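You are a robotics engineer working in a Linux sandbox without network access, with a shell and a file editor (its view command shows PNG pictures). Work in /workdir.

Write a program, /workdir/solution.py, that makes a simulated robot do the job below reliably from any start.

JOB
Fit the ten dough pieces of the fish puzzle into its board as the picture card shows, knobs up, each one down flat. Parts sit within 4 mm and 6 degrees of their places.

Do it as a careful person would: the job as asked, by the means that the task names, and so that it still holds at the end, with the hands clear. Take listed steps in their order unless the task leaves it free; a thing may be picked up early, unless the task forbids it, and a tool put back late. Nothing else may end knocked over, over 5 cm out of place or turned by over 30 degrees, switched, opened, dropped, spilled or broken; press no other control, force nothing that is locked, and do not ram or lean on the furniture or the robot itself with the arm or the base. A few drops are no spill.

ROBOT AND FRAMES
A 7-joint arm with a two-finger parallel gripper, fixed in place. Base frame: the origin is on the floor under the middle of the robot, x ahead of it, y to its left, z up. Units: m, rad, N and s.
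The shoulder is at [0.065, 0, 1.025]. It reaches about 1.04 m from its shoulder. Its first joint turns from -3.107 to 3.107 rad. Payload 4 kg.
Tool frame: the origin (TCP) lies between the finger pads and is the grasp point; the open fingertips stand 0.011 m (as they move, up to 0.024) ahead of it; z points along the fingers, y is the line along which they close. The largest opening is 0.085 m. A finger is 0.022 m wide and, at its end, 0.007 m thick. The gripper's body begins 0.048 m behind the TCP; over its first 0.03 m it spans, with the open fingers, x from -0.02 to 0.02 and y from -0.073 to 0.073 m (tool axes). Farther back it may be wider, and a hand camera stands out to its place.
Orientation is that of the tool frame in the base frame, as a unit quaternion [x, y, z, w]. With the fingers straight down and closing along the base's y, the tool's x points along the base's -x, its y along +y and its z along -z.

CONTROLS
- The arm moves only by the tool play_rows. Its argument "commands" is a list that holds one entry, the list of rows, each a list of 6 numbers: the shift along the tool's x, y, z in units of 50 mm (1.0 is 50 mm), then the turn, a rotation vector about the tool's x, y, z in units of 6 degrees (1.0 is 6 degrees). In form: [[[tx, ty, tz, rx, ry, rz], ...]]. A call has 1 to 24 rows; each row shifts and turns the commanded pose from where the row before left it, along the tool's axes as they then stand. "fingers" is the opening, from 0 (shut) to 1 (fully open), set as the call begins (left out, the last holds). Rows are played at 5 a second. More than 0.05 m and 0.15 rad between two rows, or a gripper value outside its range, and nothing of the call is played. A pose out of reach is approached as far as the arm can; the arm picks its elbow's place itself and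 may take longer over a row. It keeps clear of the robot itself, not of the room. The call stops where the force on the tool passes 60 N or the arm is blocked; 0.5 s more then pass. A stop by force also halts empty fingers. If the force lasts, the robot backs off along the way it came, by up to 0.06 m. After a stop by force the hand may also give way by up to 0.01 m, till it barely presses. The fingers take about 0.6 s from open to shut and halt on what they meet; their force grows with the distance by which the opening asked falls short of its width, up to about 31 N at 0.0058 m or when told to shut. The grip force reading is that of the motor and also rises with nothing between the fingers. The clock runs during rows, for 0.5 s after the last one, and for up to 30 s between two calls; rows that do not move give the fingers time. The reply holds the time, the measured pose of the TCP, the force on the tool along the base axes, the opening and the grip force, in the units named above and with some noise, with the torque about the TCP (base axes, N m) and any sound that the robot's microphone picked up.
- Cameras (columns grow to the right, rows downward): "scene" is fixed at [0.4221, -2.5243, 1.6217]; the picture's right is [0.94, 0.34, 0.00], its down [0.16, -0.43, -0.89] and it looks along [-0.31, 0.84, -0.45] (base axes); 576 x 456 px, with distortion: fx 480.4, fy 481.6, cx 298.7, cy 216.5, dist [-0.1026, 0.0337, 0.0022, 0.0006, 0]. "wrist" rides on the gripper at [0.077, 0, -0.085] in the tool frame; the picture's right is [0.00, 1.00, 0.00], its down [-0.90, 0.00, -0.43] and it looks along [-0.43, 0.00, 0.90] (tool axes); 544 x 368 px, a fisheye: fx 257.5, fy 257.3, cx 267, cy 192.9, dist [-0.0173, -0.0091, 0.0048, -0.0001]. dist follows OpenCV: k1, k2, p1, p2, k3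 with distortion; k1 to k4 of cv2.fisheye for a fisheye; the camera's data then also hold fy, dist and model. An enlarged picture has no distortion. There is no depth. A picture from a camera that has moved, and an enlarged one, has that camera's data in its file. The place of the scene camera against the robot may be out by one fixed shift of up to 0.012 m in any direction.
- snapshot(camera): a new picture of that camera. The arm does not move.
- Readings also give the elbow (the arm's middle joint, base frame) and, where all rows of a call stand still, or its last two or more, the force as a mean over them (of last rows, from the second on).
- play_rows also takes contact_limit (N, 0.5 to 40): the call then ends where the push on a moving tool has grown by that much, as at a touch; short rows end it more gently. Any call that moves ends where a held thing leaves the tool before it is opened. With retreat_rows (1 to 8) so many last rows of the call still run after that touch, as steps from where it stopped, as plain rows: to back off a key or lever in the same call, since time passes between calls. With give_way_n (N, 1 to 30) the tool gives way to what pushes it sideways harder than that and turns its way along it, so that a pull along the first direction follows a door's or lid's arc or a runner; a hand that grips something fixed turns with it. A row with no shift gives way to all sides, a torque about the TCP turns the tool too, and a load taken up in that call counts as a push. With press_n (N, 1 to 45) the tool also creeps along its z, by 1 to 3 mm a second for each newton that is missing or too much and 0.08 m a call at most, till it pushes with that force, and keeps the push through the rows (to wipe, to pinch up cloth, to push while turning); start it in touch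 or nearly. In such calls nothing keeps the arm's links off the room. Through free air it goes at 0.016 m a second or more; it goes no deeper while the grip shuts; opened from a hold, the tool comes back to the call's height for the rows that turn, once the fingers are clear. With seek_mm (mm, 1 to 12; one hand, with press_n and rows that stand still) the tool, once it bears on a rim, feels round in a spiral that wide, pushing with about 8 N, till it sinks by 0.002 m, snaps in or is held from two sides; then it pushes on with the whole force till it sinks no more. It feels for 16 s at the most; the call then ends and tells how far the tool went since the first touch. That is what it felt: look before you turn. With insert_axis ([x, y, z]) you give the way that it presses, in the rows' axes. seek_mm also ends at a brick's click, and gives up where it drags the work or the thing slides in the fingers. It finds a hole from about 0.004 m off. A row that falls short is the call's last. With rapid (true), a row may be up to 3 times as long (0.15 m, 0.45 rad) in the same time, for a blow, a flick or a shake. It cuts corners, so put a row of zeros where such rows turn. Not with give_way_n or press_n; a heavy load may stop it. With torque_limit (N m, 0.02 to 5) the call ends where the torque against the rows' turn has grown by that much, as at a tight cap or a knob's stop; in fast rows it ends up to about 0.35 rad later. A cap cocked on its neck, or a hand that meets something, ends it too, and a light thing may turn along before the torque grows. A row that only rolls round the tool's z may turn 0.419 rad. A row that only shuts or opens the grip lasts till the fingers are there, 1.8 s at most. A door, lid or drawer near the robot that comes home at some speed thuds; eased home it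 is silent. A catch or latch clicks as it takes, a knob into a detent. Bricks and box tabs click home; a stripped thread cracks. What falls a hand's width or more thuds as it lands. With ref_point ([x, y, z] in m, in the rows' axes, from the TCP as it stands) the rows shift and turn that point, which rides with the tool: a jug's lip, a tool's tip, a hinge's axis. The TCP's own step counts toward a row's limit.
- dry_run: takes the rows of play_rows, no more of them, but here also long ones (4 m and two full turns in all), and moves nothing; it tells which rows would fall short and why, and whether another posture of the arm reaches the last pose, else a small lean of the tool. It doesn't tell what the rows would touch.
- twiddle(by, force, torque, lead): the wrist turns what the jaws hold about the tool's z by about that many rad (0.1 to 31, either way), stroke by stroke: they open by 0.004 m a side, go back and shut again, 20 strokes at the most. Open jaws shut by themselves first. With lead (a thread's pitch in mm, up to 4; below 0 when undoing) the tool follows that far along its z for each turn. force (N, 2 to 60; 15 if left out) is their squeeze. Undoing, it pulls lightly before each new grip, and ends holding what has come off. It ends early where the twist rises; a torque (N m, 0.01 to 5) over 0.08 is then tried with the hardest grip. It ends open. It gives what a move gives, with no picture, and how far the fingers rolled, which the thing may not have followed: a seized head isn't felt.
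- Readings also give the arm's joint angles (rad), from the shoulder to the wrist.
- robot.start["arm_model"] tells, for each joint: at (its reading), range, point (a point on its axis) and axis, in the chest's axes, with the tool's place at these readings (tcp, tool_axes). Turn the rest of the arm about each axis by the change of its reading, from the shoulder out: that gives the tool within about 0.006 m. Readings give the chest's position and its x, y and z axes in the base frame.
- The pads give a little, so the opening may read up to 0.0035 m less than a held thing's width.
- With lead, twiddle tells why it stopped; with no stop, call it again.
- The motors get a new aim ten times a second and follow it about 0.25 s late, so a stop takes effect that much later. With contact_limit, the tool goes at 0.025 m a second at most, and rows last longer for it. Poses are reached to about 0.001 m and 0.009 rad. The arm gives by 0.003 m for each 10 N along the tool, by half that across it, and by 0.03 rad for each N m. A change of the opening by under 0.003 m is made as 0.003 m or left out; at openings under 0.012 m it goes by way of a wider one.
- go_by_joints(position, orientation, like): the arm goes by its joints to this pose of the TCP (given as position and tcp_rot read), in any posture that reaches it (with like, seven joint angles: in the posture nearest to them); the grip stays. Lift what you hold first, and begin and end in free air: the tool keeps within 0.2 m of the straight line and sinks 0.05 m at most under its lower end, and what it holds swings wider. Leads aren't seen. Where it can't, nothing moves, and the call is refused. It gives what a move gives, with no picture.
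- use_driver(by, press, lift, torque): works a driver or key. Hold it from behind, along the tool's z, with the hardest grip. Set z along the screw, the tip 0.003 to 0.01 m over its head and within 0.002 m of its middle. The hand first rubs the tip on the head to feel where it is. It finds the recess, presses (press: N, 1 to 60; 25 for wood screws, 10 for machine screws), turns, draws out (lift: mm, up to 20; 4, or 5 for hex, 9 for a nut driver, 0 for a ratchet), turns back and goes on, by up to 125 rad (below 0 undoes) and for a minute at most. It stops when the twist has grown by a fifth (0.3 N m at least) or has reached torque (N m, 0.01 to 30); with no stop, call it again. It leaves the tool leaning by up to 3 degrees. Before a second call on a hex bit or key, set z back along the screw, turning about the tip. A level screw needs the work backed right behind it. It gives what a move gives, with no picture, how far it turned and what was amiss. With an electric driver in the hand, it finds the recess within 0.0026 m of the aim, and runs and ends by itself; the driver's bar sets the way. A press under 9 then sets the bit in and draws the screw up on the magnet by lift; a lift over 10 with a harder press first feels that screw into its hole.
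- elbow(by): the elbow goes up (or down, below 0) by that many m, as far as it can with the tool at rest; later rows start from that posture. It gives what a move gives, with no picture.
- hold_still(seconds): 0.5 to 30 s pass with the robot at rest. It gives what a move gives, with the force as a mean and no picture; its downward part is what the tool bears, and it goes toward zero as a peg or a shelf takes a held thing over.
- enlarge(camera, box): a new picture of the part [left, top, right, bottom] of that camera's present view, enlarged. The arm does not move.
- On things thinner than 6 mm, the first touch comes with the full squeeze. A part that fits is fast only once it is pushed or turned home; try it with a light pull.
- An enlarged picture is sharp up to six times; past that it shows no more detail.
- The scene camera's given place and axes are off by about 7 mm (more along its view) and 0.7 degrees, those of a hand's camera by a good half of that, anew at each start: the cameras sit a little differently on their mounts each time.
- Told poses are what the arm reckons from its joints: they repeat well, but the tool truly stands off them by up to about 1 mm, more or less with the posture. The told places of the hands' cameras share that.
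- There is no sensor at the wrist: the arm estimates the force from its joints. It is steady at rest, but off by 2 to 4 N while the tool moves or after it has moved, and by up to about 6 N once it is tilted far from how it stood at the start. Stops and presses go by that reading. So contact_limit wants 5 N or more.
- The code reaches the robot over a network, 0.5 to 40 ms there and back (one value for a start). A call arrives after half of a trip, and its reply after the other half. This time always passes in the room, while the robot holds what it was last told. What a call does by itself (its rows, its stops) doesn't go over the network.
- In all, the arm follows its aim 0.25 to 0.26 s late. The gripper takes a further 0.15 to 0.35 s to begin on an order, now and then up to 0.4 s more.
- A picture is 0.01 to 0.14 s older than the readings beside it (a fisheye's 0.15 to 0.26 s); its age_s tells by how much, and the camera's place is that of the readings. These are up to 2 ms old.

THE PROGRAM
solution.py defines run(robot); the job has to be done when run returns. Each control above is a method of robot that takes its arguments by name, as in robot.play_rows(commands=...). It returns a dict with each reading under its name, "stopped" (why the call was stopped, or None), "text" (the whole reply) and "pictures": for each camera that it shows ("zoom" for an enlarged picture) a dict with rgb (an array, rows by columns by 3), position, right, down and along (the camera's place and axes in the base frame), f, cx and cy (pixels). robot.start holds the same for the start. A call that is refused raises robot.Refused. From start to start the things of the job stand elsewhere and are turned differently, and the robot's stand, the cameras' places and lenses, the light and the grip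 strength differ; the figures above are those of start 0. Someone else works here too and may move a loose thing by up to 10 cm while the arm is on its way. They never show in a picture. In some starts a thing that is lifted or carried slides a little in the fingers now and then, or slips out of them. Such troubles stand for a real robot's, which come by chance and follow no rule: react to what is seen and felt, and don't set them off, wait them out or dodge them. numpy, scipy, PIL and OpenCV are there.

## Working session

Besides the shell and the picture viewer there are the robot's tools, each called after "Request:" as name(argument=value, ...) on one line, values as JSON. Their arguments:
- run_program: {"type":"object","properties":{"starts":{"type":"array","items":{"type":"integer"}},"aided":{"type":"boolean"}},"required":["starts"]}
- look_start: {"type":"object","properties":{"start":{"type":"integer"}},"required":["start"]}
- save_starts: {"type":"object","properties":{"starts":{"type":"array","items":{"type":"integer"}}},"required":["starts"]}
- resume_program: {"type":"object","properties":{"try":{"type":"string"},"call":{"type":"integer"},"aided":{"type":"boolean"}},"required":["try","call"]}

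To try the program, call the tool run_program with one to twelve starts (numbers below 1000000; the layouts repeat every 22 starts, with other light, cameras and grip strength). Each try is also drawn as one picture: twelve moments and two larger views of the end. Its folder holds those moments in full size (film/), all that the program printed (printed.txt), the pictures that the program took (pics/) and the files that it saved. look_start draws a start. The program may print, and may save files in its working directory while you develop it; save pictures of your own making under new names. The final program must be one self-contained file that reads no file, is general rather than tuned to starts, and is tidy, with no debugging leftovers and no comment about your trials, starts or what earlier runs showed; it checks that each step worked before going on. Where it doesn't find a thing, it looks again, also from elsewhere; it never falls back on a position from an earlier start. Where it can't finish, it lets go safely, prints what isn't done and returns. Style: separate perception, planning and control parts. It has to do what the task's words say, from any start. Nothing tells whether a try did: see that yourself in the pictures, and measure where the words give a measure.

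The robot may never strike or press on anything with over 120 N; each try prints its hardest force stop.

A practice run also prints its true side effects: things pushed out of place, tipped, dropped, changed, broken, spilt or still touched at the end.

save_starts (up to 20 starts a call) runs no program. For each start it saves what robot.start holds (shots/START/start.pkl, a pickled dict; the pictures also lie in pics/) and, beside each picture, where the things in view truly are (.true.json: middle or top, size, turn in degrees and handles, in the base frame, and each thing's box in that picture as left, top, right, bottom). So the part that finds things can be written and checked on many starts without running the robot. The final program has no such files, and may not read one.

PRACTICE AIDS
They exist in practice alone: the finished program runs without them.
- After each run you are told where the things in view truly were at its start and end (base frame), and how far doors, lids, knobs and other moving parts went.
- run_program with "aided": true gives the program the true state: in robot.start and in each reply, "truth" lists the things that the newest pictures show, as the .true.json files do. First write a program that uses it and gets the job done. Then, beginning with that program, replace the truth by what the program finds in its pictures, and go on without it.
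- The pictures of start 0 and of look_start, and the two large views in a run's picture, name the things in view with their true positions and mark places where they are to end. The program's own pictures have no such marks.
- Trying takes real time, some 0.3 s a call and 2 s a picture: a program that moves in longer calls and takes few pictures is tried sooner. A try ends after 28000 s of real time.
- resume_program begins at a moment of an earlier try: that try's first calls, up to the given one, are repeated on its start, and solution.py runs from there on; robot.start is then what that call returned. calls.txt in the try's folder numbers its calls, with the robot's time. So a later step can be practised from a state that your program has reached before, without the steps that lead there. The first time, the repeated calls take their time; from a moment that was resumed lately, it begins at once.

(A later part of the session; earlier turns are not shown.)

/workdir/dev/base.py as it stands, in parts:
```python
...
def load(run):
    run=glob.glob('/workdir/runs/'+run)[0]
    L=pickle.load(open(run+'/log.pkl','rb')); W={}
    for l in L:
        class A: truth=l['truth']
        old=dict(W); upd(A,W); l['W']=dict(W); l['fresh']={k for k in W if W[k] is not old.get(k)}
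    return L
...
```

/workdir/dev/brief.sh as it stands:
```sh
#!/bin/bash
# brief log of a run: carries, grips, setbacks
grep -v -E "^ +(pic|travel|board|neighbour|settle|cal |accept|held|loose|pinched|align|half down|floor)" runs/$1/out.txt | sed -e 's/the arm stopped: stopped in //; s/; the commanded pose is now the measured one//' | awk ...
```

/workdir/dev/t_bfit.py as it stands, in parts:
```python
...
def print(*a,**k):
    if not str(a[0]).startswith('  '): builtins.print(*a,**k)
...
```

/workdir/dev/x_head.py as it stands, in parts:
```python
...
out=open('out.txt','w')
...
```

Request:
run_program(starts=[84,90,91,92,93,94,95,96,97,98,99,100])

```text
start 84: the program ran to its end; ended at 537 s after 524 calls; force stops 0; side effects: none; picture: runs/085_start84/film.png
truly, at the start (base frame, m): puzzle board middle [0.519, 0.375, 0.738], turned -44.0 degrees; puzzle piece middle [0.694, 0.233, 0.747], turned -13.0 degrees; puzzle piece middle [0.286, 0.304, 0.747], turned 31.0 degrees; puzzle piece middle [0.78, 0.167, 0.747], turned 45.0 degrees; puzzle piece middle [0.397, 0.66, 0.747], turned -61.0 degrees; puzzle piece middle [0.439, 0.198, 0.747], turned -30.0 degrees; puzzle piece middle [0.328, 0.515, 0.747], turned -15.0 degrees; puzzle piece middle [0.615, 0.02, 0.747], turned -167.0 degrees; puzzle piece middle [0.256, 0.411, 0.747], turned -16.0 degrees; puzzle piece middle [0.527, 0.109, 0.747], turned 149.0 degrees; puzzle piece middle [0.173, 0.492, 0.747], turned -76.0 degrees
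truly, at the end (base frame, m): puzzle board middle [0.519, 0.375, 0.738], turned -44.0 degrees; puzzle piece middle [0.452, 0.44, 0.755], turned -44.0 degrees; puzzle piece middle [0.51, 0.426, 0.755], turned -43.0 degrees; puzzle piece middle [0.472, 0.387, 0.755], turned -44.0 degrees; puzzle piece middle [0.545, 0.39, 0.755], turned -43.0 degrees; puzzle piece middle [0.507, 0.352, 0.755], turned -44.0 degrees; puzzle piece middle [0.557, 0.34, 0.755], turned -45.0 degrees; puzzle piece middle [0.608, 0.323, 0.755], turned -45.0 degrees; puzzle piece middle [0.568, 0.287, 0.755], turned -45.0 degrees; puzzle piece middle [0.58, 0.416, 0.755], turned -44.0 degrees; puzzle piece middle [0.477, 0.321, 0.755], turned -45.0 degrees; picture card middle [0.771, 0.507, 0.858], turned -51.0 degrees
truly, parts that move: mini oven door turns from 0 (shut) to 88 (open) degrees: -0 at the start, -0 to -0 on the way, -0 at the end; top drawer slides from 0 (shut) to 475 (open) mm: 0 at the start, 0 to 0 on the way, 0 at the end
The green rear: a move was cut short (stopped in row 5: the held thing left the tool; the commanded pose is now the measured one).
The red upper front: a move was cut short (stopped in row 5: the held thing left the tool; the commanded pose is now the measured one).
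The red upper front: a move was cut short (stopped in row 3: the held thing left the tool; the commanded pose is now the measured one).
All ten pieces are down flat in their places.
calls 524 pics 113 real 345 attempts [1, 3, 1, 1, 1, 2, 1, 1, 1, 1]
worst offset [0.93 1.03]

start 90: the program ran to its end; ended at 596 s after 554 calls; force stops 0; side effects: none; picture: runs/085_start90/film.png
truly, at the start (base frame, m): puzzle board middle [0.528, 0.396, 0.738], turned -45.0 degrees; puzzle piece middle [0.875, 0.388, 0.747], turned 4.0 degrees; puzzle piece middle [0.35, 0.307, 0.747], turned 23.0 degrees; puzzle piece middle [0.617, 0.046, 0.747], turned 63.0 degrees; puzzle piece middle [0.315, 0.521, 0.747], turned -139.0 degrees; puzzle piece middle [0.654, 0.213, 0.747], turned 73.0 degrees; puzzle piece middle [0.318, 0.658, 0.747], turned -100.0 degrees; puzzle piece middle [0.495, 0.159, 0.747], turned 127.0 degrees; puzzle piece middle [0.258, 0.432, 0.747], turned 109.0 degrees; puzzle piece middle [0.788, 0.274, 0.747], turned -100.0 degrees; puzzle piece middle [0.152, 0.495, 0.747], turned -107.0 degrees
truly, at the end (base frame, m): puzzle board middle [0.528, 0.396, 0.738], turned -45.0 degrees; puzzle piece middle [0.462, 0.463, 0.755], turned -44.0 degrees; puzzle piece middle [0.519, 0.448, 0.755], turned -45.0 degrees; puzzle piece middle [0.481, 0.41, 0.755], turned -44.0 degrees; puzzle piece middle [0.553, 0.412, 0.755], turned -45.0 degrees; puzzle piece middle [0.515, 0.374, 0.755], turned -44.0 degrees; puzzle piece middle [0.565, 0.363, 0.755], turned -45.0 degrees; puzzle piece middle [0.617, 0.346, 0.755], turned -44.0 degrees; puzzle piece middle [0.577, 0.309, 0.755], turned -43.0 degrees; puzzle piece middle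 [0.589, 0.438, 0.755], turned -44.0 degrees; puzzle piece middle [0.486, 0.343, 0.755], turned -44.0 degrees; picture card middle [0.723, 0.617, 0.858], turned -53.0 degrees
The blue top fin: a move was cut short (stopped in row 5: the held thing left the tool; the commanded pose is now the measured one).
The orange lower tail: the grip is too weak.
All ten pieces are down flat in their places.
calls 554 pics 108 real 380 attempts [2, 1, 1, 1, 1, 1, 1, 2, 2, 1]
worst offset [1.34 1.18]

start 91: the program ran to its end; ended at 502 s after 481 calls; force stops 0; side effects: none; picture: runs/085_start91/film.png
truly, at the start (base frame, m): puzzle board middle [0.448, 0.428, 0.738], turned -43.0 degrees; puzzle piece middle [0.683, 0.2, 0.747], turned 110.0 degrees; puzzle piece middle [0.205, 0.418, 0.747], turned 116.0 degrees; puzzle piece middle [0.544, 0.109, 0.747], turned -32.0 degrees; puzzle piece middle [0.219, 0.738, 0.747], turned -114.0 degrees; puzzle piece middle [0.374, 0.223, 0.747], turned 7.0 degrees; puzzle piece middle [0.182, 0.619, 0.747], turned -59.0 degrees; puzzle piece middle [0.718, 0.426, 0.747], turned -52.0 degrees; puzzle piece middle [0.25, 0.516, 0.747], turned -53.0 degrees; puzzle piece middle [0.557, 0.234, 0.747], turned 68.0 degrees; puzzle piece middle [0.112, 0.442, 0.747], turned 22.0 degrees
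truly, at the end (base frame, m): puzzle board middle [0.448, 0.428, 0.738], turned -43.0 degrees; puzzle piece middle [0.38, 0.492, 0.755], turned -43.0 degrees; puzzle piece middle [0.437, 0.478, 0.755], turned -42.0 degrees; puzzle piece middle [0.4, 0.438, 0.755], turned -42.0 degrees; puzzle piece middle [0.473, 0.444, 0.755], turned -42.0 degrees; puzzle piece middle [0.437, 0.406, 0.755], turned -42.0 degrees; puzzle piece middle [0.486, 0.395, 0.755], turned -43.0 degrees; puzzle piece middle [0.539, 0.38, 0.755], turned -43.0 degrees; puzzle piece middle [0.5, 0.341, 0.755], turned -44.0 degrees; puzzle piece middle [0.507, 0.471, 0.755], turned -41.0 degrees; puzzle piece middle [0.408, 0.373, 0.755], turned -42.0 degrees; picture card middle [0.557, 0.673, 0.858], turned -45.0 degrees
truly, parts that move: mini oven door turns from 0 (shut) to 88 (open) degrees: -0 at the start, -0 to -0 on the way, -0 at the end; top drawer slides from 0 (shut) to 475 (open) mm: 0 at the start, 0 to 0 on the way, 0 at the end
The blue lower front: a move was cut short (stopped in row 4: the held thing left the tool; the commanded pose is now the measured one).
All ten pieces are down flat in their places.
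calls 481 pics 104 real 324 attempts [1, 1, 2, 1, 1, 1, 1, 1, 1, 1]
worst offset [1.21 2.18]

start 92: the program ran to its end; ended at 509 s after 475 calls; force stops 0; side effects: none; picture: runs/085_start92/film.png
truly, at the start (base frame, m): puzzle board middle [0.527, 0.379, 0.738], turned -49.0 degrees; puzzle piece middle [0.737, 0.216, 0.747], turned -64.0 degrees; puzzle piece middle [0.338, 0.282, 0.747], turned 103.0 degrees; puzzle piece middle [0.53, 0.07, 0.747], turned -162.0 degrees; puzzle piece middle [0.372, 0.67, 0.747], turned 55.0 degrees; puzzle piece middle [0.444, 0.168, 0.747], turned -35.0 degrees; puzzle piece middle [0.359, 0.532, 0.747], turned 140.0 degrees; puzzle piece middle [0.667, 0.021, 0.747], turned 113.0 degrees; puzzle piece middle [0.284, 0.565, 0.747], turned -37.0 degrees; puzzle piece middle [0.583, 0.133, 0.747], turned 147.0 degrees; puzzle piece middle [0.249, 0.437, 0.747], turned 35.0 degrees
truly, at the end (base frame, m): puzzle board middle [0.527, 0.379, 0.738], turned -49.0 degrees; puzzle piece middle [0.466, 0.45, 0.755], turned -49.0 degrees; puzzle piece middle [0.522, 0.431, 0.755], turned -49.0 degrees; puzzle piece middle [0.48, 0.395, 0.755], turned -48.0 degrees; puzzle piece middle [0.553, 0.393, 0.755], turned -49.0 degrees; puzzle piece middle [0.513, 0.358, 0.755], turned -49.0 degrees; puzzle piece middle [0.561, 0.342, 0.755], turned -49.0 degrees; puzzle piece middle [0.613, 0.322, 0.755], turned -48.0 degrees; puzzle piece middle [0.569, 0.288, 0.755], turned -49.0 degrees; puzzle piece middle [0.591, 0.416, 0.755], turned -49.0 degrees; puzzle piece middle [0.48, 0.329, 0.755], turned -50.0 degrees; picture card middle [0.7, 0.582, 0.858], turned -49.0 degrees
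truly, parts that move: mini oven door turns from 0 (shut) to 88 (open) degrees: -0 at the start, -0 to -0 on the way, -0 at the end
The pink lower middle: it is not where it was.
All ten pieces are down flat in their places.
calls 475 pics 97 real 308 attempts [1, 1, 1, 1, 2, 1, 1, 1, 1, 1]
worst offset [0.96 1.33]

start 93: the program ran to its end; ended at 544 s after 535 calls; force stops 0; side effects: none; picture: runs/085_start93/film.png
truly, at the start (base frame, m): puzzle board middle [0.41, 0.431, 0.738], turned -39.0 degrees; puzzle piece middle [0.687, 0.291, 0.747], turned 32.0 degrees; puzzle piece middle [0.256, 0.311, 0.747], turned -154.0 degrees; puzzle piece middle [0.618, 0.132, 0.747], turned 147.0 degrees; puzzle piece middle [0.221, 0.674, 0.747], turned 41.0 degrees; puzzle piece middle [0.466, 0.073, 0.747], turned -111.0 degrees; puzzle piece middle [0.233, 0.548, 0.747], turned -53.0 degrees; puzzle piece middle [0.522, 0.186, 0.747], turned -25.0 degrees; puzzle piece middle [0.165, 0.42, 0.747], turned -148.0 degrees; puzzle piece middle [0.34, 0.227, 0.747], turned -60.0 degrees; puzzle piece middle [0.035, 0.512, 0.747], turned -44.0 degrees; picture card middle [0.622, 0.603, 0.858], turned -40.0 degrees
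truly, at the end (base frame, m): puzzle board middle [0.41, 0.431, 0.738], turned -39.0 degrees; puzzle piece middle [0.337, 0.49, 0.755], turned -39.0 degrees; puzzle piece middle [0.394, 0.48, 0.755], turned -39.0 degrees; puzzle piece middle [0.36, 0.438, 0.755], turned -39.0 degrees; puzzle piece middle [0.432, 0.447, 0.755], turned -39.0 degrees; puzzle piece middle [0.399, 0.407, 0.755], turned -39.0 degrees; puzzle piece middle [0.45, 0.4, 0.755], turned -39.0 degrees; puzzle piece middle [0.503, 0.389, 0.755], turned -39.0 degrees; puzzle piece middle [0.467, 0.347, 0.755], turned -39.0 degrees; puzzle piece middle [0.466, 0.477, 0.755], turned -39.0 degrees; puzzle piece middle [0.373, 0.373, 0.755], turned -39.0 degrees; picture card middle [0.622, 0.603, 0.858], turned -40.0 degrees
truly, parts that move: mini oven door turns from 0 (shut) to 88 (open) degrees: -0 at the start, -0 to -0 on the way, -0 at the end; top drawer slides from 0 (shut) to 475 (open) mm: 0 at the start, 0 to 0 on the way, 0 at the end
The purple upper tail: it is not seen in the fingers.
All ten pieces are down flat in their places.
calls 535 pics 110 real 346 attempts [1, 1, 1, 1, 1, 1, 2, 1, 1, 1]
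worst offset [1.29 1.  ]

start 94: the program ran to its end; ended at 551 s after 510 calls; force stops 0; side effects: none; picture: runs/085_start94/film.png
truly, at the start (base frame, m): puzzle board middle [0.491, 0.424, 0.738], turned -43.0 degrees; puzzle piece middle [0.616, 0.219, 0.747], turned 117.0 degrees; puzzle piece middle [0.325, 0.316, 0.747], turned -142.0 degrees; puzzle piece middle [0.576, 0.034, 0.747], turned 97.0 degrees; puzzle piece middle [0.391, 0.656, 0.747], turned 138.0 degrees; puzzle piece middle [0.431, 0.216, 0.747], turned 147.0 degrees; puzzle piece middle [0.276, 0.626, 0.747], turned 180.0 degrees; puzzle piece middle [0.472, 0.132, 0.747], turned 71.0 degrees; puzzle piece middle [0.247, 0.258, 0.747], turned 17.0 degrees; puzzle piece middle [0.659, 0.125, 0.747], turned 124.0 degrees; puzzle piece middle [0.212, 0.434, 0.747], turned -30.0 degrees
truly, at the end (base frame, m): puzzle board middle [0.491, 0.424, 0.738], turned -43.0 degrees; puzzle piece middle [0.423, 0.489, 0.755], turned -44.0 degrees; puzzle piece middle [0.481, 0.475, 0.755], turned -43.0 degrees; puzzle piece middle [0.442, 0.436, 0.755], turned -44.0 degrees; puzzle piece middle [0.516, 0.44, 0.755], turned -45.0 degrees; puzzle piece middle [0.479, 0.401, 0.755], turned -45.0 degrees; puzzle piece middle [0.528, 0.391, 0.755], turned -44.0 degrees; puzzle piece middle [0.581, 0.376, 0.755], turned -43.0 degrees; puzzle piece middle [0.541, 0.337, 0.755], turned -42.0 degrees; puzzle piece middle [0.551, 0.467, 0.755], turned -43.0 degrees; puzzle piece middle [0.45, 0.369, 0.755], turned -43.0 degrees; picture card middle [0.691, 0.585, 0.858], turned -37.0 degrees
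truly, parts that move: mini oven door turns from 0 (shut) to 88 (open) degrees: -0 at the start, -0 to -0 on the way, -0 at the end
All ten pieces are down flat in their places.
calls 510 pics 103 real 344 attempts [1, 1, 1, 1, 1, 1, 1, 1, 1, 1]
worst offset [1.13 2.47]

start 95: the program ran to its end; ended at 702 s after 650 calls; force stops 0; side effects: none; picture: runs/085_start95/film.png
truly, at the start (base frame, m): puzzle board middle [0.517, 0.386, 0.738], turned -45.0 degrees; puzzle piece middle [0.773, 0.268, 0.747], turned 106.0 degrees; puzzle piece middle [0.407, 0.206, 0.747], turned -114.0 degrees; puzzle piece middle [0.558, 0.067, 0.747], turned 64.0 degrees; puzzle piece middle [0.466, 0.628, 0.747], turned 42.0 degrees; puzzle piece middle [0.663, 0.134, 0.747], turned 6.0 degrees; puzzle piece middle [0.288, 0.542, 0.747], turned -48.0 degrees; puzzle piece middle [0.779, 0.127, 0.747], turned 138.0 degrees; puzzle piece middle [0.237, 0.459, 0.747], turned 35.0 degrees; puzzle piece middle [0.477, 0.102, 0.747], turned 34.0 degrees; puzzle piece middle [0.347, 0.646, 0.747], turned -86.0 degrees; picture card middle [0.744, 0.537, 0.858], turned -44.0 degrees
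truly, at the end (base frame, m): puzzle board middle [0.517, 0.386, 0.738], turned -45.0 degrees; puzzle piece middle [0.451, 0.453, 0.755], turned -44.0 degrees; puzzle piece middle [0.508, 0.438, 0.755], turned -44.0 degrees; puzzle piece middle [0.469, 0.399, 0.755], turned -45.0 degrees; puzzle piece middle [0.542, 0.401, 0.755], turned -44.0 degrees; puzzle piece middle [0.504, 0.364, 0.755], turned -46.0 degrees; puzzle piece middle [0.554, 0.352, 0.755], turned -45.0 degrees; puzzle piece middle [0.605, 0.335, 0.755], turned -45.0 degrees; puzzle piece middle [0.565, 0.298, 0.755], turned -44.0 degrees; puzzle piece middle [0.578, 0.427, 0.755], turned -46.0 degrees; puzzle piece middle [0.475, 0.333, 0.755], turned -45.0 degrees; picture card middle [0.744, 0.537, 0.858], turned -44.0 degrees
truly, parts that move: top drawer slides from 0 (shut) to 475 (open) mm: 0 at the start, 0 to 0 on the way, 0 at the end; mini oven door turns from 0 (shut) to 88 (open) degrees: -0 at the start, -0 to -0 on the way, -0 at the end; second drawer slides from 0 (shut) to 475 (open) mm: 0 at the start, 0 to 0 on the way, 0 at the end
The green rear: a move was cut short (the held thing left the tool; the commanded pose is now the measured one).
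The green rear: the grip is too weak.
The blue lower front: a move was cut short (stopped in row 5: the held thing left the tool; the commanded pose is now the measured one).
The purple upper tail: a move was cut short (the held thing left the tool; the commanded pose is now the measured one).
All ten pieces are down flat in their places.
calls 650 pics 122 real 435 attempts [1, 1, 2, 1, 1, 4, 2, 1, 1, 1]
worst offset [0.97 1.25]

start 96: the program ran to its end; ended at 495 s after 480 calls; force stops 0; side effects: none; picture: runs/085_start96/film.png
truly, at the start (base frame, m): puzzle board middle [0.504, 0.394, 0.738], turned -48.0 degrees; puzzle piece middle [0.769, 0.308, 0.747], turned -122.0 degrees; puzzle piece middle [0.347, 0.291, 0.747], turned -165.0 degrees; puzzle piece middle [0.665, 0.04, 0.747], turned 44.0 degrees; puzzle piece middle [0.434, 0.704, 0.747], turned 154.0 degrees; puzzle piece middle [0.408, 0.183, 0.747], turned 102.0 degrees; puzzle piece middle [0.224, 0.508, 0.747], turned -62.0 degrees; puzzle piece middle [0.492, 0.119, 0.747], turned 171.0 degrees; puzzle piece middle [0.239, 0.349, 0.747], turned -14.0 degrees; puzzle piece middle [0.692, 0.226, 0.747], turned 180.0 degrees; puzzle piece middle [0.347, 0.556, 0.747], turned -110.0 degrees
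truly, at the end (base frame, m): puzzle board middle [0.504, 0.394, 0.738], turned -48.0 degrees; puzzle piece middle [0.442, 0.464, 0.755], turned -48.0 degrees; puzzle piece middle [0.498, 0.446, 0.755], turned -47.0 degrees; puzzle piece middle [0.456, 0.409, 0.755], turned -47.0 degrees; puzzle piece middle [0.529, 0.407, 0.755], turned -47.0 degrees; puzzle piece middle [0.49, 0.373, 0.755], turned -46.0 degrees; puzzle piece middle [0.538, 0.358, 0.755], turned -48.0 degrees; puzzle piece middle [0.589, 0.337, 0.755], turned -48.0 degrees; puzzle piece middle [0.547, 0.303, 0.755], turned -48.0 degrees; puzzle piece middle [0.567, 0.432, 0.755], turned -47.0 degrees; puzzle piece middle [0.458, 0.343, 0.755], turned -48.0 degrees; picture card middle [0.773, 0.54, 0.858], turned -45.0 degrees
All ten pieces are down flat in their places.
calls 480 pics 100 real 321 attempts [1, 1, 1, 1, 1, 1, 1, 1, 1, 1]
worst offset [1.43 1.73]

start 97: the program ran to its end; ended at 595 s after 544 calls; force stops 0; side effects: none; picture: runs/085_start97/film.png
truly, at the start (base frame, m): puzzle board middle [0.407, 0.435, 0.738], turned -41.0 degrees; puzzle piece middle [0.655, 0.313, 0.747], turned -98.0 degrees; puzzle piece middle [0.145, 0.509, 0.747], turned -28.0 degrees; puzzle piece middle [0.467, 0.196, 0.747], turned -68.0 degrees; puzzle piece middle [0.299, 0.722, 0.747], turned -36.0 degrees; puzzle piece middle [0.34, 0.235, 0.747], turned -147.0 degrees; puzzle piece middle [0.093, 0.63, 0.747], turned 110.0 degrees; puzzle piece middle [0.48, 0.073, 0.747], turned 112.0 degrees; puzzle piece middle [0.135, 0.384, 0.747], turned -103.0 degrees; puzzle piece middle [0.559, 0.142, 0.747], turned 32.0 degrees; puzzle piece middle [0.087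, 0.453, 0.747], turned 44.0 degrees
truly, at the end (base frame, m): puzzle board middle [0.407, 0.435, 0.738], turned -41.0 degrees; puzzle piece middle [0.336, 0.497, 0.755], turned -41.0 degrees; puzzle piece middle [0.394, 0.486, 0.755], turned -41.0 degrees; puzzle piece middle [0.358, 0.445, 0.755], turned -41.0 degrees; puzzle piece middle [0.431, 0.453, 0.755], turned -41.0 degrees; puzzle piece middle [0.397, 0.414, 0.755], turned -40.0 degrees; puzzle piece middle [0.446, 0.405, 0.755], turned -39.0 degrees; puzzle piece middle [0.499, 0.39, 0.755], turned -41.0 degrees; puzzle piece middle [0.461, 0.35, 0.755], turned -40.0 degrees; puzzle piece middle [0.464, 0.481, 0.755], turned -42.0 degrees; puzzle piece middle [0.368, 0.379, 0.755], turned -41.0 degrees; picture card middle [0.595, 0.619, 0.858], turned -40.0 degrees
The blue lower front: the grip is too weak.
The orange upper middle: the grip is too weak.
All ten pieces are down flat in their places.
calls 544 pics 107 real 353 attempts [1, 1, 2, 2, 1, 1, 1, 1, 1, 1]
worst offset [2.59 1.2 ]

start 98: the program ran to its end; ended at 538 s after 512 calls; force stops 0; side effects: none; picture: runs/085_start98/film.png
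truly, at the start (base frame, m): puzzle board middle [0.558, 0.403, 0.738], turned -46.0 degrees; puzzle piece middle [0.861, 0.28, 0.747], turned -70.0 degrees; puzzle piece middle [0.318, 0.487, 0.747], turned 147.0 degrees; puzzle piece middle [0.545, 0.143, 0.747], turned 26.0 degrees; puzzle piece middle [0.35, 0.685, 0.747], turned 69.0 degrees; puzzle piece middle [0.441, 0.239, 0.747], turned -15.0 degrees; puzzle piece middle [0.292, 0.313, 0.747], turned -71.0 degrees; puzzle piece middle [0.721, 0.245, 0.747], turned 56.0 degrees; puzzle piece middle [0.238, 0.561, 0.747], turned 172.0 degrees; puzzle piece middle [0.643, 0.107, 0.747], turned -107.0 degrees; puzzle piece middle [0.392, 0.59, 0.747], turned -26.0 degrees
truly, at the end (base frame, m): puzzle board middle [0.558, 0.403, 0.738], turned -46.0 degrees; puzzle piece middle [0.493, 0.471, 0.755], turned -46.0 degrees; puzzle piece middle [0.55, 0.454, 0.755], turned -46.0 degrees; puzzle piece middle [0.509, 0.416, 0.755], turned -46.0 degrees; puzzle piece middle [0.582, 0.418, 0.755], turned -46.0 degrees; puzzle piece middle [0.544, 0.381, 0.755], turned -46.0 degrees; puzzle piece middle [0.593, 0.369, 0.755], turned -46.0 degrees; puzzle piece middle [0.645, 0.35, 0.755], turned -45.0 degrees; puzzle piece middle [0.604, 0.314, 0.755], turned -45.0 degrees; puzzle piece middle [0.619, 0.442, 0.755], turned -46.0 degrees; puzzle piece middle [0.514, 0.35, 0.755], turned -46.0 degrees; picture card middle [0.661, 0.644, 0.858], turned -40.0 degrees
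The yellow head: a move was cut short (stopped in row 5: the held thing left the tool; the commanded pose is now the measured one).
All ten pieces are down flat in their places.
calls 512 pics 107 real 336 attempts [2, 1, 1, 1, 1, 1, 1, 1, 1, 1]
worst offset [1.41 0.67]

start 99: the program ran to its end; ended at 486 s after 473 calls; force stops 0; side effects: none; picture: runs/085_start99/film.png
truly, at the start (base frame, m): puzzle board middle [0.561, 0.471, 0.738], turned -40.0 degrees; puzzle piece middle [0.682, 0.207, 0.747], turned 29.0 degrees; puzzle piece middle [0.299, 0.539, 0.747], turned -21.0 degrees; puzzle piece middle [0.566, 0.182, 0.747], turned 17.0 degrees; puzzle piece middle [0.428, 0.662, 0.747], turned -73.0 degrees; puzzle piece middle [0.445, 0.305, 0.747], turned -9.0 degrees; puzzle piece middle [0.183, 0.555, 0.747], turned 154.0 degrees; puzzle piece middle [0.831, 0.32, 0.747], turned -136.0 degrees; puzzle piece middle [0.339, 0.383, 0.747], turned -38.0 degrees; puzzle piece middle [0.623, 0.084, 0.747], turned 158.0 degrees; puzzle piece middle [0.234, 0.472, 0.747], turned 7.0 degrees
truly, at the end (base frame, m): puzzle board middle [0.561, 0.471, 0.738], turned -40.0 degrees; puzzle piece middle [0.49, 0.533, 0.755], turned -41.0 degrees; puzzle piece middle [0.547, 0.522, 0.755], turned -40.0 degrees; puzzle piece middle [0.512, 0.48, 0.755], turned -41.0 degrees; puzzle piece middle [0.585, 0.488, 0.755], turned -40.0 degrees; puzzle piece middle [0.55, 0.448, 0.755], turned -40.0 degrees; puzzle piece middle [0.599, 0.44, 0.755], turned -41.0 degrees; puzzle piece middle [0.653, 0.426, 0.755], turned -40.0 degrees; puzzle piece middle [0.616, 0.387, 0.755], turned -40.0 degrees; puzzle piece middle [0.619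, 0.517, 0.755], turned -41.0 degrees; puzzle piece middle [0.522, 0.415, 0.755], turned -40.0 degrees; picture card middle [0.745, 0.657, 0.858], turned -50.0 degrees
The red upper front: a move was cut short (stopped in row 6: the held thing left the tool; the commanded pose is now the measured one).
All ten pieces are down flat in their places.
calls 473 pics 98 real 304 attempts [1, 2, 1, 1, 1, 1, 1, 1, 1, 1]
worst offset [1.24 0.56]

start 100: the program ran to its end; ended at 548 s after 492 calls; force stops 0; side effects: none; picture: runs/085_start100/film.png
truly, at the start (base frame, m): puzzle board middle [0.627, 0.392, 0.738], turned -44.0 degrees; puzzle piece middle [0.864, 0.272, 0.747], turned -149.0 degrees; puzzle piece middle [0.444, 0.261, 0.747], turned 114.0 degrees; puzzle piece middle [0.676, 0.067, 0.747], turned 102.0 degrees; puzzle piece middle [0.446, 0.607, 0.747], turned 106.0 degrees; puzzle piece middle [0.542, 0.208, 0.747], turned -107.0 degrees; puzzle piece middle [0.321, 0.541, 0.747], turned 40.0 degrees; puzzle piece middle [0.759, 0.224, 0.747], turned -174.0 degrees; puzzle piece middle [0.417, 0.487, 0.747], turned -102.0 degrees; puzzle piece middle [0.836, 0.143, 0.747], turned 67.0 degrees; puzzle piece middle [0.217, 0.514, 0.747], turned 94.0 degrees
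truly, at the end (base frame, m): puzzle board middle [0.627, 0.392, 0.738], turned -44.0 degrees; puzzle piece middle [0.56, 0.457, 0.755], turned -45.0 degrees; puzzle piece middle [0.617, 0.444, 0.755], turned -44.0 degrees; puzzle piece middle [0.579, 0.404, 0.755], turned -44.0 degrees; puzzle piece middle [0.651, 0.407, 0.755], turned -44.0 degrees; puzzle piece middle [0.613, 0.369, 0.755], turned -44.0 degrees; puzzle piece middle [0.663, 0.358, 0.755], turned -45.0 degrees; puzzle piece middle [0.716, 0.341, 0.755], turned -45.0 degrees; puzzle piece middle [0.675, 0.304, 0.755], turned -44.0 degrees; puzzle piece middle [0.686, 0.433, 0.755], turned -45.0 degrees; puzzle piece middle [0.585, 0.337, 0.755], turned -44.0 degrees; picture card middle [0.811, 0.584, 0.858], turned -31.0 degrees
truly, parts that move: mini oven door turns from 0 (shut) to 88 (open) degrees: -0 at the start, -0 to -0 on the way, -0 at the end; top drawer slides from 0 (shut) to 475 (open) mm: 0 at the start, 0 to 0 on the way, 0 at the end
All ten pieces are down flat in their places.
calls 492 pics 95 real 336 attempts [1, 1, 1, 1, 1, 1, 1, 1, 2, 1]
worst offset [1.18 0.63]
```

```bash
cd /workdir; dev/brief.sh 085_start95 60 | cut -c1-170; echo; echo; dev/brief.sh 085_start97 60 | cut -c1-170
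```

```text
1 
1    find board 0.94 0.95 535
1    mount [-0.2  -3.32 11.89 -0.15 -0.14  0.04] [0.517 0.386 0.73 ] 0.59
1 CARRY green rear 0.0 16 False t 69.7 | pinch 10.9 0.0124 5.9 | steady 0.0116 4.3
1    STOP 0.01 0.1 [-1.6, -1.2, 1.2] [0.5537, 0.351, 0.832]
1 The green rear: a move was cut short (the held thing left the tool).
1 CARRY green rear 6.8 16 True t 107.7
1    STOP 0.012 40.2 [-1.6, 0.9, 1.4] [0.5356, 0.3476, 0.7887] | steady 0.0112 0.1
1 The green rear: the grip is too weak. |c 1.00 163+24
1 CARRY green rear 8.4 8 True t 144.8
1    STOP 0.0208 0.1 [-2.6, -0.5, 3.2] [0.535, 0.3483, 0.7883] | steady 0.0116 2.9
1    slid [ 1.1  -0.17  0.48 -1.91  3.46 -1.19 -0.3 ] 0.96 109+0 [-0.6  0.  -1.3 -0.3 -2.4  0.1 -1.2] 0.98 10 |c 1.00 163+40
1 CARRY red belly fin 0.1 16 False t 202.0 | pinch 11.04 0.012 6.8 | steady 0.0116 4.5 |c 0.96 108+40
1 CARRY orange upper middle 0.2 16 False t 240.6 | pinch 11.17 0.0124 5.6 | steady 0.0116 4.4 |c 0.87 127+38
1 CARRY pink lower middle 0.4 8 False t 277.3 | pinch 11.25 0.0124 5.7 | steady 0.012 3.4 |c 0.93 139+38
1 CARRY red upper front 0.4 16 False t 313.0 | pinch 11.21 0.0124 7.3 | steady 0.012 3.9 |c 0.89 127+35
1 CARRY blue top fin 0.7 16 False t 349.3 | pinch 11.22 0.0124 5.9 | steady 0.012 4.2 |c 1.00 124+40
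1 CARRY green rear 0.8 8 False t 395.5 | pinch 10.93 0.0124 4.8 | steady 0.0116 1.9 |c 1.00 163+40
1 CARRY blue lower front 0.8 8 False t 433.2 | pinch 11.25 0.0124 7.3 | steady 0.0116 4.6
1    STOP 0.0112 0.2 [-1.8, -1.3, -0.1] [0.5575, 0.0677, 0.8301]
1 The blue lower front: a move was cut short (stopped in row 5: the held thing left the tool).
1 CARRY orange lower tail 0.8 16 False t 460.1 | pinch 11.3 0.0124 6.5 | steady 0.012 4.2 |c 0.98 126+30
1 CARRY blue lower front 0.9 8 False t 499.5 | pinch 11.33 0.0124 8.4 | steady 0.0116 4.2
1    slid [ 2.67  0.09 -0.31  1.43  4.23  0.29 -0.4 ] 0.80 76+0 [-0.6  0.  -2.3 -0.1 -3.3  0.1 -0.8] 0.79 9
1    slid [ 0.34  0.    0.88 -0.3   1.2  -0.43 -0.66] 0.83 79+0 [-0.2 -0.  -1.1 -0.  -1.6 -0.  -0.6] 0.88 9
1    slid [-0.94 -0.08 -0.08 -1.36  3.76  1.02 -0.35] 0.98 44+0 [-0.5  0.   2.6  0.1  2.1 -0.4  1.8] 0.91 11
1    slid [ 0.42 -0.04 -0.14  0.08  0.71  0.2  -0.15] 0.71 69+0 [ 0.1 -0.  -0.4  0.1 -0.4 -0.  -0.4] 0.7 5
1    slid [ 1.19  0.05 -0.24  0.59  1.17 -0.13 -0.42] 0.78 71+0 [ 0.1  0.1 -1.1 -0.4 -1.2 -0.1 -0.9] 0.79 11 |c 0.99 110+40
1 CARRY purple upper tail 3.7 32 False t 548.3 | pinch 11.35 0.0124 4.8 | steady 0.012 2.7
1    slid [ 0.05  0.02 -3.99 -0.49  1.13  1.97  0.49] 1.00 44+0 [-0.3 -0.1 -0.5  0.2 -1.1  0.  -0.2] 0.98 11
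1    STOP 0.012 2.8 [-0.9, -1.8, 3.3] [0.6054, 0.3267, 0.7883]
1 The purple upper tail: a move was cut short (the held thing left the tool). |c 0.98 124+40
1 CARRY purple upper tail 0.8 8 False t 605.9 | pinch 11.3 0.0128 4.9 | steady 0.012 2.5 |c 0.98 124+40
1 CARRY yellow head 4.4 16 False t 644.4 | pinch 11.24 0.0124 7.4 | steady 0.0116 4.3 |c 0.98 167+40 |c 0.99 69+23 |c 0.89 110+25 |c 0.92 138+27 |c 0.99 71+20 |c 1.00 82+
1 All ten pieces are down flat in their places.


1 
1    find board 0.78 0.97 532
1    mount [-2.33 -4.06 -2.23 -0.09  0.13  0.14] [0.406 0.436 0.73 ] 0.81
1 CARRY yellow head 0.1 16 False t 73.8 | pinch 10.9 0.0129 6.7
1    STOP 0.0133 4.5 [-1.4, 0.1, -1.2] [0.6531, 0.3075, 0.7752] | steady 0.0122 2.3 |c 0.98 167+40
1 CARRY red upper front 0.1 16 False t 113.3 | pinch 10.9 0.0122 4.1 | steady 0.0122 3.2 |c 0.88 126+33
1 CARRY blue lower front 0.5 16 False t 145.8 | pinch 10.73 0.0125 6.5
1    STOP 0.0118 1.4 [-0.8, 1.2, 0.9] [0.4678, 0.1936, 0.7756] | steady 0.011 1.6
1 The blue lower front: the grip is too weak. |c 0.97 149+40
1 CARRY orange upper middle 0.9 16 False t 168.5 | pinch 10.73 0.0129 6.2
1    STOP 0.0122 1.5 [-0.3, 0.0, -0.1] [0.2995, 0.722, 0.7751] | steady 0.0118 1.7
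1 The orange upper middle: the grip is too weak. |c 0.88 128+38
1 CARRY blue top fin 1.0 8 False t 194.4 | pinch 10.73 0.0129 5.7 | steady 0.0122 3.7 |c 1.00 124+40
1 CARRY red belly fin 1.0 8 False t 235.5 | pinch 10.71 0.0125 5.2 | steady 0.0122 3.4 |c 0.97 109+40
1 CARRY blue lower front 1.2 0 False t 281.2 | pinch 10.66 0.0129 4.9
1    STOP 0.0133 4.3 [-0.2, -1.2, 1.6] [0.4672, 0.195, 0.7727]
1    STOP 0.0122 1.8 [-0.1, -1.0, 1.2] [0.4671, 0.195, 0.7727] | steady 0.0122 3.0
1    slid [ 0.02  0.04  0.09  0.18 -1.27  0.16  0.15] 0.78 66+0 [-0.2  0.  -0.1 -0.  -0.9 -0.1 -0.1] 0.79 4 |c 0.97 149+40
1 CARRY purple upper tail 1.5 16 False t 325.7 | pinch 10.66 0.0122 6.2 | steady 0.0122 3.0 |c 0.98 124+40
1 CARRY orange lower tail 2.0 8 False t 377.7 | pinch 10.57 0.0129 8.0 | steady 0.0122 3.9
1    slid [ 1.22 -0.04  0.36  0.67  2.85 -0.03 -0.37] 0.76 56+0 [ 1.1 -0.  -0.8  0.4  2.1 -0.3  0.1] 0.73 0 |c 0.96 123+32
1 CARRY orange upper middle 2.2 32 False t 424.3 | pinch 10.28 0.0118 4.9 | steady 0.011 3.6 |c 0.87 127+37
1 CARRY pink lower middle 2.5 8 False t 468.4 | pinch 10.58 0.0125 6.4 | steady 0.0122 3.1
1    slid [-0.95 -0.02 -0.97 -1.44 -1.1   0.2   1.16] 0.79 62+0 [-0.1  0.1  1.4 -0.2  1.4  0.   1.6] 0.79 5 |c 0.91 137+37
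1 CARRY green rear 2.9 32 False t 518.4 | pinch 10.52 0.0129 7.0
1    STOP 0.0122 1.5 [-0.6, -0.2, 0.5] [0.0967, 0.6251, 0.7754] | steady 0.0122 2.6 |c 0.98 159+40 |c 0.97 97+19 |c 0.90 114+22 |c 1.00 82+22 |c 0.97 68+23 |c 0.93 143+23
1 All ten pieces are down flat in their places.
```

```bash
cd /workdir; cat > dev/t_dents.py <<'E'
exec(open('/workdir/dev/base.py').read())
import re
for d in sorted(glob.glob('/workdir/runs/'+sys.argv[1])):
    L=load(d.split('/')[-1]); sh=L[-1]['scene']['shapes']; t=open(d+'/out.txt').read()
    gf=[float(m) for m in re.findall(r'(?:STOP|pinch [\d.]+|steady) [\d.]+ ([\d.]+)',t)]
    print(d.split('/')[-1],[int(round(100*(1-np.linalg.svd(sh[k][:2,:2])[1].min()))) for k in range(10)],sorted(gf)[-4:])
E
python dev/t_dents.py '085*'; python dev/t_dents.py '073*'
```

```text
085_start100 [0, 0, 1, 0, 0, 0, 0, 0, 2, 0] [6.4, 6.8, 6.9, 7.4]
085_start84 [0, 0, 1, 0, 0, 0, 0, 1, 1, 0] [6.1, 6.3, 6.3, 6.5]
085_start90 [0, 0, 1, 0, 0, 0, 0, 15, 0, 0] [7.1, 7.5, 7.5, 8.7]
085_start91 [0, 0, 1, 0, 0, 0, 0, 0, 0, 0] [5.4, 5.5, 5.5, 5.8]
085_start92 [0, 0, 0, 0, 0, 0, 0, 0, 1, 0] [5.7, 5.9, 6.3, 7.1]
085_start93 [0, 0, 1, 0, 0, 0, 1, 0, 0, 0] [6.0, 6.2, 6.7, 7.3]
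085_start94 [0, 0, 0, 0, 8, 0, 0, 0, 1, 0] [6.4, 7.1, 7.2, 7.4]
085_start95 [0, 0, 0, 0, 0, 18, 1, 0, 1, 0] [7.3, 7.4, 8.4, 40.2]
085_start96 [0, 0, 0, 0, 0, 0, 0, 0, 1, 0] [6.4, 6.7, 6.9, 7.0]
085_start97 [0, 0, 12, 10, 0, 3, 0, 0, 0, 0] [6.5, 6.7, 7.0, 8.0]
085_start98 [0, 0, 1, 0, 0, 0, 0, 1, 1, 0] [6.7, 7.0, 8.1, 8.1]
085_start99 [0, 0, 1, 0, 9, 0, 0, 0, 1, 0] [5.9, 6.1, 6.1, 6.4]
073_start63 [0, 0, 1, 0, 0, 5, 0, 0, 1, 0] [6.1, 6.9, 7.6, 8.7]
073_start66 [0, 0, 0, 0, 0, 0, 0, 0, 1, 0] [6.1, 6.6, 7.5, 7.9]
073_start68 [0, 0, 0, 0, 0, 0, 0, 0, 0, 0] [7.7, 8.1, 8.4, 8.5]
073_start69 [0, 0, 1, 0, 0, 0, 0, 1, 0, 0] [5.4, 5.6, 6.5, 7.1]
073_start70 [0, 0, 0, 0, 0, 0, 0, 0, 0, 0] [5.8, 6.2, 6.2, 6.4]
073_start71 [0, 0, 1, 0, 0, 0, 0, 0, 1, 0] [5.6, 5.6, 5.6, 5.7]
073_start72 [0, 0, 1, 0, 0, 0, 0, 0, 1, 0] [5.8, 6.1, 6.3, 7.0]
073_start73 [0, 0, 0, 0, 0, 0, 0, 0, 0, 0] []
073_start74 [0, 0, 0, 0, 0, 0, 0, 0, 1, 0] [5.9, 5.9, 6.9, 7.0]
073_start75 [0, 0, 1, 0, 0, 0, 0, 0, 1, 0] [5.7, 5.8, 5.9, 6.2]
073_start76 [0, 0, 1, 0, 0, 0, 0, 0, 1, 0] [5.9, 6.0, 6.8, 8.7]
073_start77 [0, 0, 0, 0, 0, 0, 0, 0, 0, 0] [5.1, 5.3, 5.9, 6.0]
```

```bash
cd /workdir; ls dev | tr '\n' ' '; echo; ls runs | head -40 | tr '\n' ' '; grep -rl -i "side effect\|dent" runs/00[0-9]*/*.txt dev/*.md dev/*.txt 2>/dev/null | head; sed -n 1,60p dev/x_head.py
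```

```text
armlib.py ba_board.py ba_piece.py base.py board.pkl brief.sh build.sh cal0.pkl card.py centres.npy col.py col2.py drop.py e10.py e11.py e12.py e13.py e14.py e15.py e16.py e17.py e18.py e19.py e2.py e20.py e21.py e22.py e23.py e24.py e25.py e26.py e27.py e28.py e29.py e3.py e30.py e31.py e32.py e33.py e34.py e35.py e36.py e37.py e38.py e39.py e4.py e5.py e6.py e7.py e8.py e9.py edit.py elb.py ev.py ev2.sh ev3.py ev4.py ev5.py film.py fin.py final_082.py find.sh grips.sh jolt.py layout.py layouts.pkl lib.py mklay.py mont.py over.py overviews.pkl pairs0.pkl pairs1.pkl pieces.pkl room.py routes0.pkl routes1.pkl show.py src_ctx10 src_ctx11 src_ctx5 src_ctx6 src_ctx7 src_ctx8 src_ctx9 t1.py t10.py t11.py t12.py t13.py t14.py t15.py t16.py t2.py t3.py t4.py t5.py t6.py t7.py t8.py t9.py t_84.py t_bfit.py t_card2.py t_card3.py t_card85.py t_dents.py t_glare4.py t_palm.py t_table.py tip.py tip2.py tips.sh unused.py v1.py v2.py vis.py x_head.py xb.sh 
002_start1 003_start0 004_start0 005_start0 006_start2 007_start0 008_start0 009_start0 011_start0 012_start0 013_start0 014_start0 015_start0 016_start0 017_start1 017_start3 018_start1 019_start3 019_start4 019_start5 019_start6 019_start7 020_start1 020_start4 020_start7 021_start0 021_start1 021_start10 021_start2 021_start3 021_start4 021_start5 021_start6 021_start7 021_start8 021_start9 022_start11 022_start12 022_start13 022_start14 
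import pickle, builtins
K = np.array([1e3, 1e3, 1e3, 57.3, 57.3, 57.3])
np.set_printoptions(precision=3, suppress=True, linewidth=200, legacy='1.25')
def show(s): return f"{np.round(s.fit.params*np.r_[K,100],2)} {s.fit.support:.2f} {s.fit.length}"
def print(*a,**k): pass
out=open('out.txt','w')
def log(*a): builtins.print(*a,file=out,flush=True)
def truth_pose(t,piece=None):
    T=flat(*t['centre'][:2],t['foot_top_z'][0],t['yaw']*DEG)
    if piece is not None: T=T@flat(*-(piece.outline.min(0)+piece.outline.max(0))/2,0,0)
    return T
SIZES=np.array([[0.062,0.093],[0.056,0.058],[0.056,0.064],[0.056,0.062],[0.056,0.064],[0.047,0.09],[0.05,0.055],[0.044,0.06],[0.066,0.042],[0.054,0.042]])
def upd(A,W):
    for t in A.truth or []:
        if t['name']=='puzzle board': W['board']=truth_pose(t)
        if t['name']=='puzzle piece':
            k=min(range(10),key=lambda i:abs(SIZES[i]-t['size'][:2]).sum()); c=[i for i in range(10) if abs(SIZES[i]-t['size'][:2]).sum()<0.0005]
            if len(c)>1:
                if all(i in W for i in c): k=min(c,key=lambda i:np.linalg.norm(W[i][:2,3]-t['centre'][:2]))
                else: k=[i for i in c if i not in W][0]
            W[k]=truth_pose(t,PIECES[k]); W[k,'t']=t
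```

```bash
cd /workdir; dev/brief.sh 085_start90 60 | grep -A3 "CARRY orange lower" | cut -c1-170;  for s in 94 99; do dev/brief.sh 085_start$s 60 | grep -A3 "CARRY pink" | cut -c1-170; done; cat dev/jolt.py | head -30; sed -n 1,25p dev/e38.py
```

```text
1 CARRY orange lower tail 0.8 16 False t 294.1 | pinch 10.67 0.0129 5.9
1    STOP 0.0168 2.3 [1.1, -0.2, 1.2] [0.254, 0.4314, 0.774] | steady 0.0112 1.4
1 The orange lower tail: the grip is too weak. |c 0.98 126+30
1 CARRY blue lower front 1.0 8 False t 318.7 | pinch 10.67 0.0129 6.0 | steady 0.0119 3.6
--
1 CARRY orange lower tail 1.8 0 False t 452.7 | pinch 10.57 0.0125 6.0 | steady 0.0119 3.2 |c 0.98 126+31
1 CARRY yellow head 9.0 40 True t 496.8 | pinch 10.54 0.0129 7.5 | steady 0.0119 3.9 |c 0.99 169+40
1 CARRY yellow head 0.1 16 False t 539.2 | pinch 10.55 0.0125 6.5 | steady 0.0119 3.9 |c 0.98 168+39 |c 0.80 76+24 |c 1.00 82+22 |c 0.89 134+26 |c 0.82 120+27 |c 0.97 70+
1 All ten pieces are down flat in their places.
1 CARRY pink lower middle 1.8 16 False t 345.0 | pinch 10.98 0.0127 7.1 | steady 0.0116 2.5 |c 0.91 136+37
1 CARRY blue lower front 2.1 24 False t 398.1 | pinch 10.88 0.0119 5.5 | steady 0.0116 4.0
1    slid [-0.43  0.    1.18 -0.51  0.13  0.01  1.22] 0.65 51+0 [ 0.6 -0.1  0.1  0.3  1.4  0.1  0.2] 0.64 8 |c 0.97 149+40
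1 CARRY orange lower tail 2.6 24 False t 461.7 | pinch 10.9 0.0124 4.7 | steady 0.0119 3.2 |c 0.95 122+30
1 CARRY pink lower middle 0.8 16 False t 301.8 | pinch 10.74 0.0128 6.4
1    STOP 0.0132 3.7 [-0.4, -1.1, -0.3] [0.4442, 0.3018, 0.7762]
1    STOP 0.0128 0.9 [-0.3, -1.0, -0.4] [0.4443, 0.3018, 0.7762] | steady 0.0115 1.8 |c 0.88 132+37
1 CARRY blue top fin 1.1 24 False t 336.6 | pinch 10.74 0.0128 5.9 | steady 0.012 4.0 |c 0.99 112+40
import glob,sys,re,collections
T=collections.defaultdict(lambda:[0,0]); Pn=collections.defaultdict(lambda:[0,0]); N=collections.defaultdict(lambda:[0,0])
for pat in sys.argv[1:]:
  for d in sorted(glob.glob('runs/'+pat)):
    try: txt=open(d+'/out.txt').read()
    except: continue
    jolted=set()
    for blk in txt.split('CARRY ')[1:]:
        head=blk.split('\n')[0].split(); name=' '.join(head[:-5]); tilt=int(head[-4])
        m=re.search(r'   loose .*?\n(.*?)(pick call|inspect call|$)',blk,re.S)
        if not m or ('pinch' not in m.group(1) and 'STOP' not in m.group(1)): continue
        seg=m.group(1); j='STOP' in seg or any(float(x)>11 for x in re.findall(r'pinch \S+ \S+ (\S+)',seg))
        if name not in jolted:
            for D,k in ((T,tilt),(Pn,name)): D[k][0]+=j; D[k][1]+=1
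        N[name in jolted][0]+=j; N[name in jolted][1]+=1
        if j: jolted.add(name)
for D in (T,Pn,N): print({k:'%d/%d'%tuple(v) for k,v in sorted(D.items())})
ASKS=(10.1,10.6,11.0,11.4)
def run(robot):
    J=Job(robot); A=J.arm; pl=J.planner; S=J.scene; rng=np.random.default_rng(int(robot.start['pictures']['wrist']['rgb'].sum()))
    J.find_work(); J.calibrate(); J.search()
    f=lambda mm: float(mm*MM/FULL_OPENING)
    def rest(sec,**k):
        A.readings=r=robot.play_rows(commands=[[[0]*6]*round(5*sec)],**k)
        return '%s%.1f/%.1f'%('STOP%s:'%r['stopped'].split('row ')[1].split(':')[0] if r['stopped'] else '',r['grip_width']*1e3,r['grip_force'])
    for i,p in enumerate(PIECES):
        order=[*rng.permutation(4),*rng.permutation(4)]
        for turned,m in zip((0,-25,25,-50,50,-75,75,10,-10),order):
            if p not in S.loose: break
            pose=S.loose[p]; a=pl.facing(knob_of(pose),turned*DEG,16*DEG)
            if not pl.strain(a)<8: continue
            try:
                J.go(a.raised(SPOT_HEIGHT)); A.fingers(OPEN)
                if not S.track_loose(J.look(pose[:3,3]+PIECE_TOP*UP,0.07),p,3): break
                pose=S.loose[p]; a=a.at(knob_of(pose)); A.settle(a,0.6*MM); line=S.pinched[p]=A.pose()[:3,1]@pose[:3,:3]; w0=S.width(p,line)
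            except Setback: continue
            rs=[rest(0.2,fingers=f(ASKS[m])),rest(3.6)]; lift='-'
            if 0:
                try:
                    if S.take_hold(J.look(pose[:3,3]+PIECE_TOP*UP,0.065),p):
                        A.rise(a.point[2]+0.02); up=A.stance
                        A.follow([up._replace(yaw=up.yaw+0.3).at(up.point+(0.03,0,0.02)),up],20*MM,4.5*DEG); A.rest(3)
```

```bash
cd /workdir; grep -n -B14 "not seen in the fingers" runs/085_start93/out.txt | grep -v travel | cut -c1-170; grep -c "slid" runs/085*/out.txt | tr '\n' ' '
```

```text
107-   loose [-0.53 -0.8  -0.    0.   -0.    0.39  0.  ] 0.94 97+0 [1. 1. 1. 1.]
108-   pinch 10.84 0.0123 5.7
109-   steady 0.012 3.3
110-  pic 36 pick call 127 t 119.2
111-   pinched [-0.34 -0.41 -0.01  0.    0.01 -0.37  0.45] 0.99 72+0
113-  pic 37 align call 132 t 125.2
114-   held [-0.07 -0.01 -0.   -0.    0.    0.16 -0.09] 1.00 76+0
115-   board [-0.18 -0.14  0.06  0.03 -0.06 -0.01] 0.97 286
116-   neighbour green rear [-0.13  0.1  -0.   -0.    0.   -0.04  0.  ] 0.99 129+0
117-   align [-0.2   0.53 33.21  0.5   0.56  0.48] seat [ 0.03 -0.14 -0.14] slide 0.8 3.4
118-  pic 38 align call 135 t 127.2
119-   held [ 0.05  0.2   0.    0.   -0.    0.01 -0.06] 0.62 48+0
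120-   slid [ 1.51  0.01 -0.55  0.05  2.47  0.82 -0.22] 0.68 54+0 [-1.3  0.1  0.   0.3 -2.4 -0.7 -0.2] 0.6 8
121:The purple upper tail: it is not seen in the fingers.
runs/085_start100/out.txt:24 runs/085_start84/out.txt:29 runs/085_start90/out.txt:25 runs/085_start91/out.txt:23 runs/085_start92/out.txt:22 runs/085_start93/out.txt:29 runs/085_start94/out.txt:22 runs/085_start95/out.txt:32 runs/085_start96/out.txt:26 runs/085_start97/out.txt:23 runs/085_start98/out.txt:28 runs/085_start99/out.txt:23 
```

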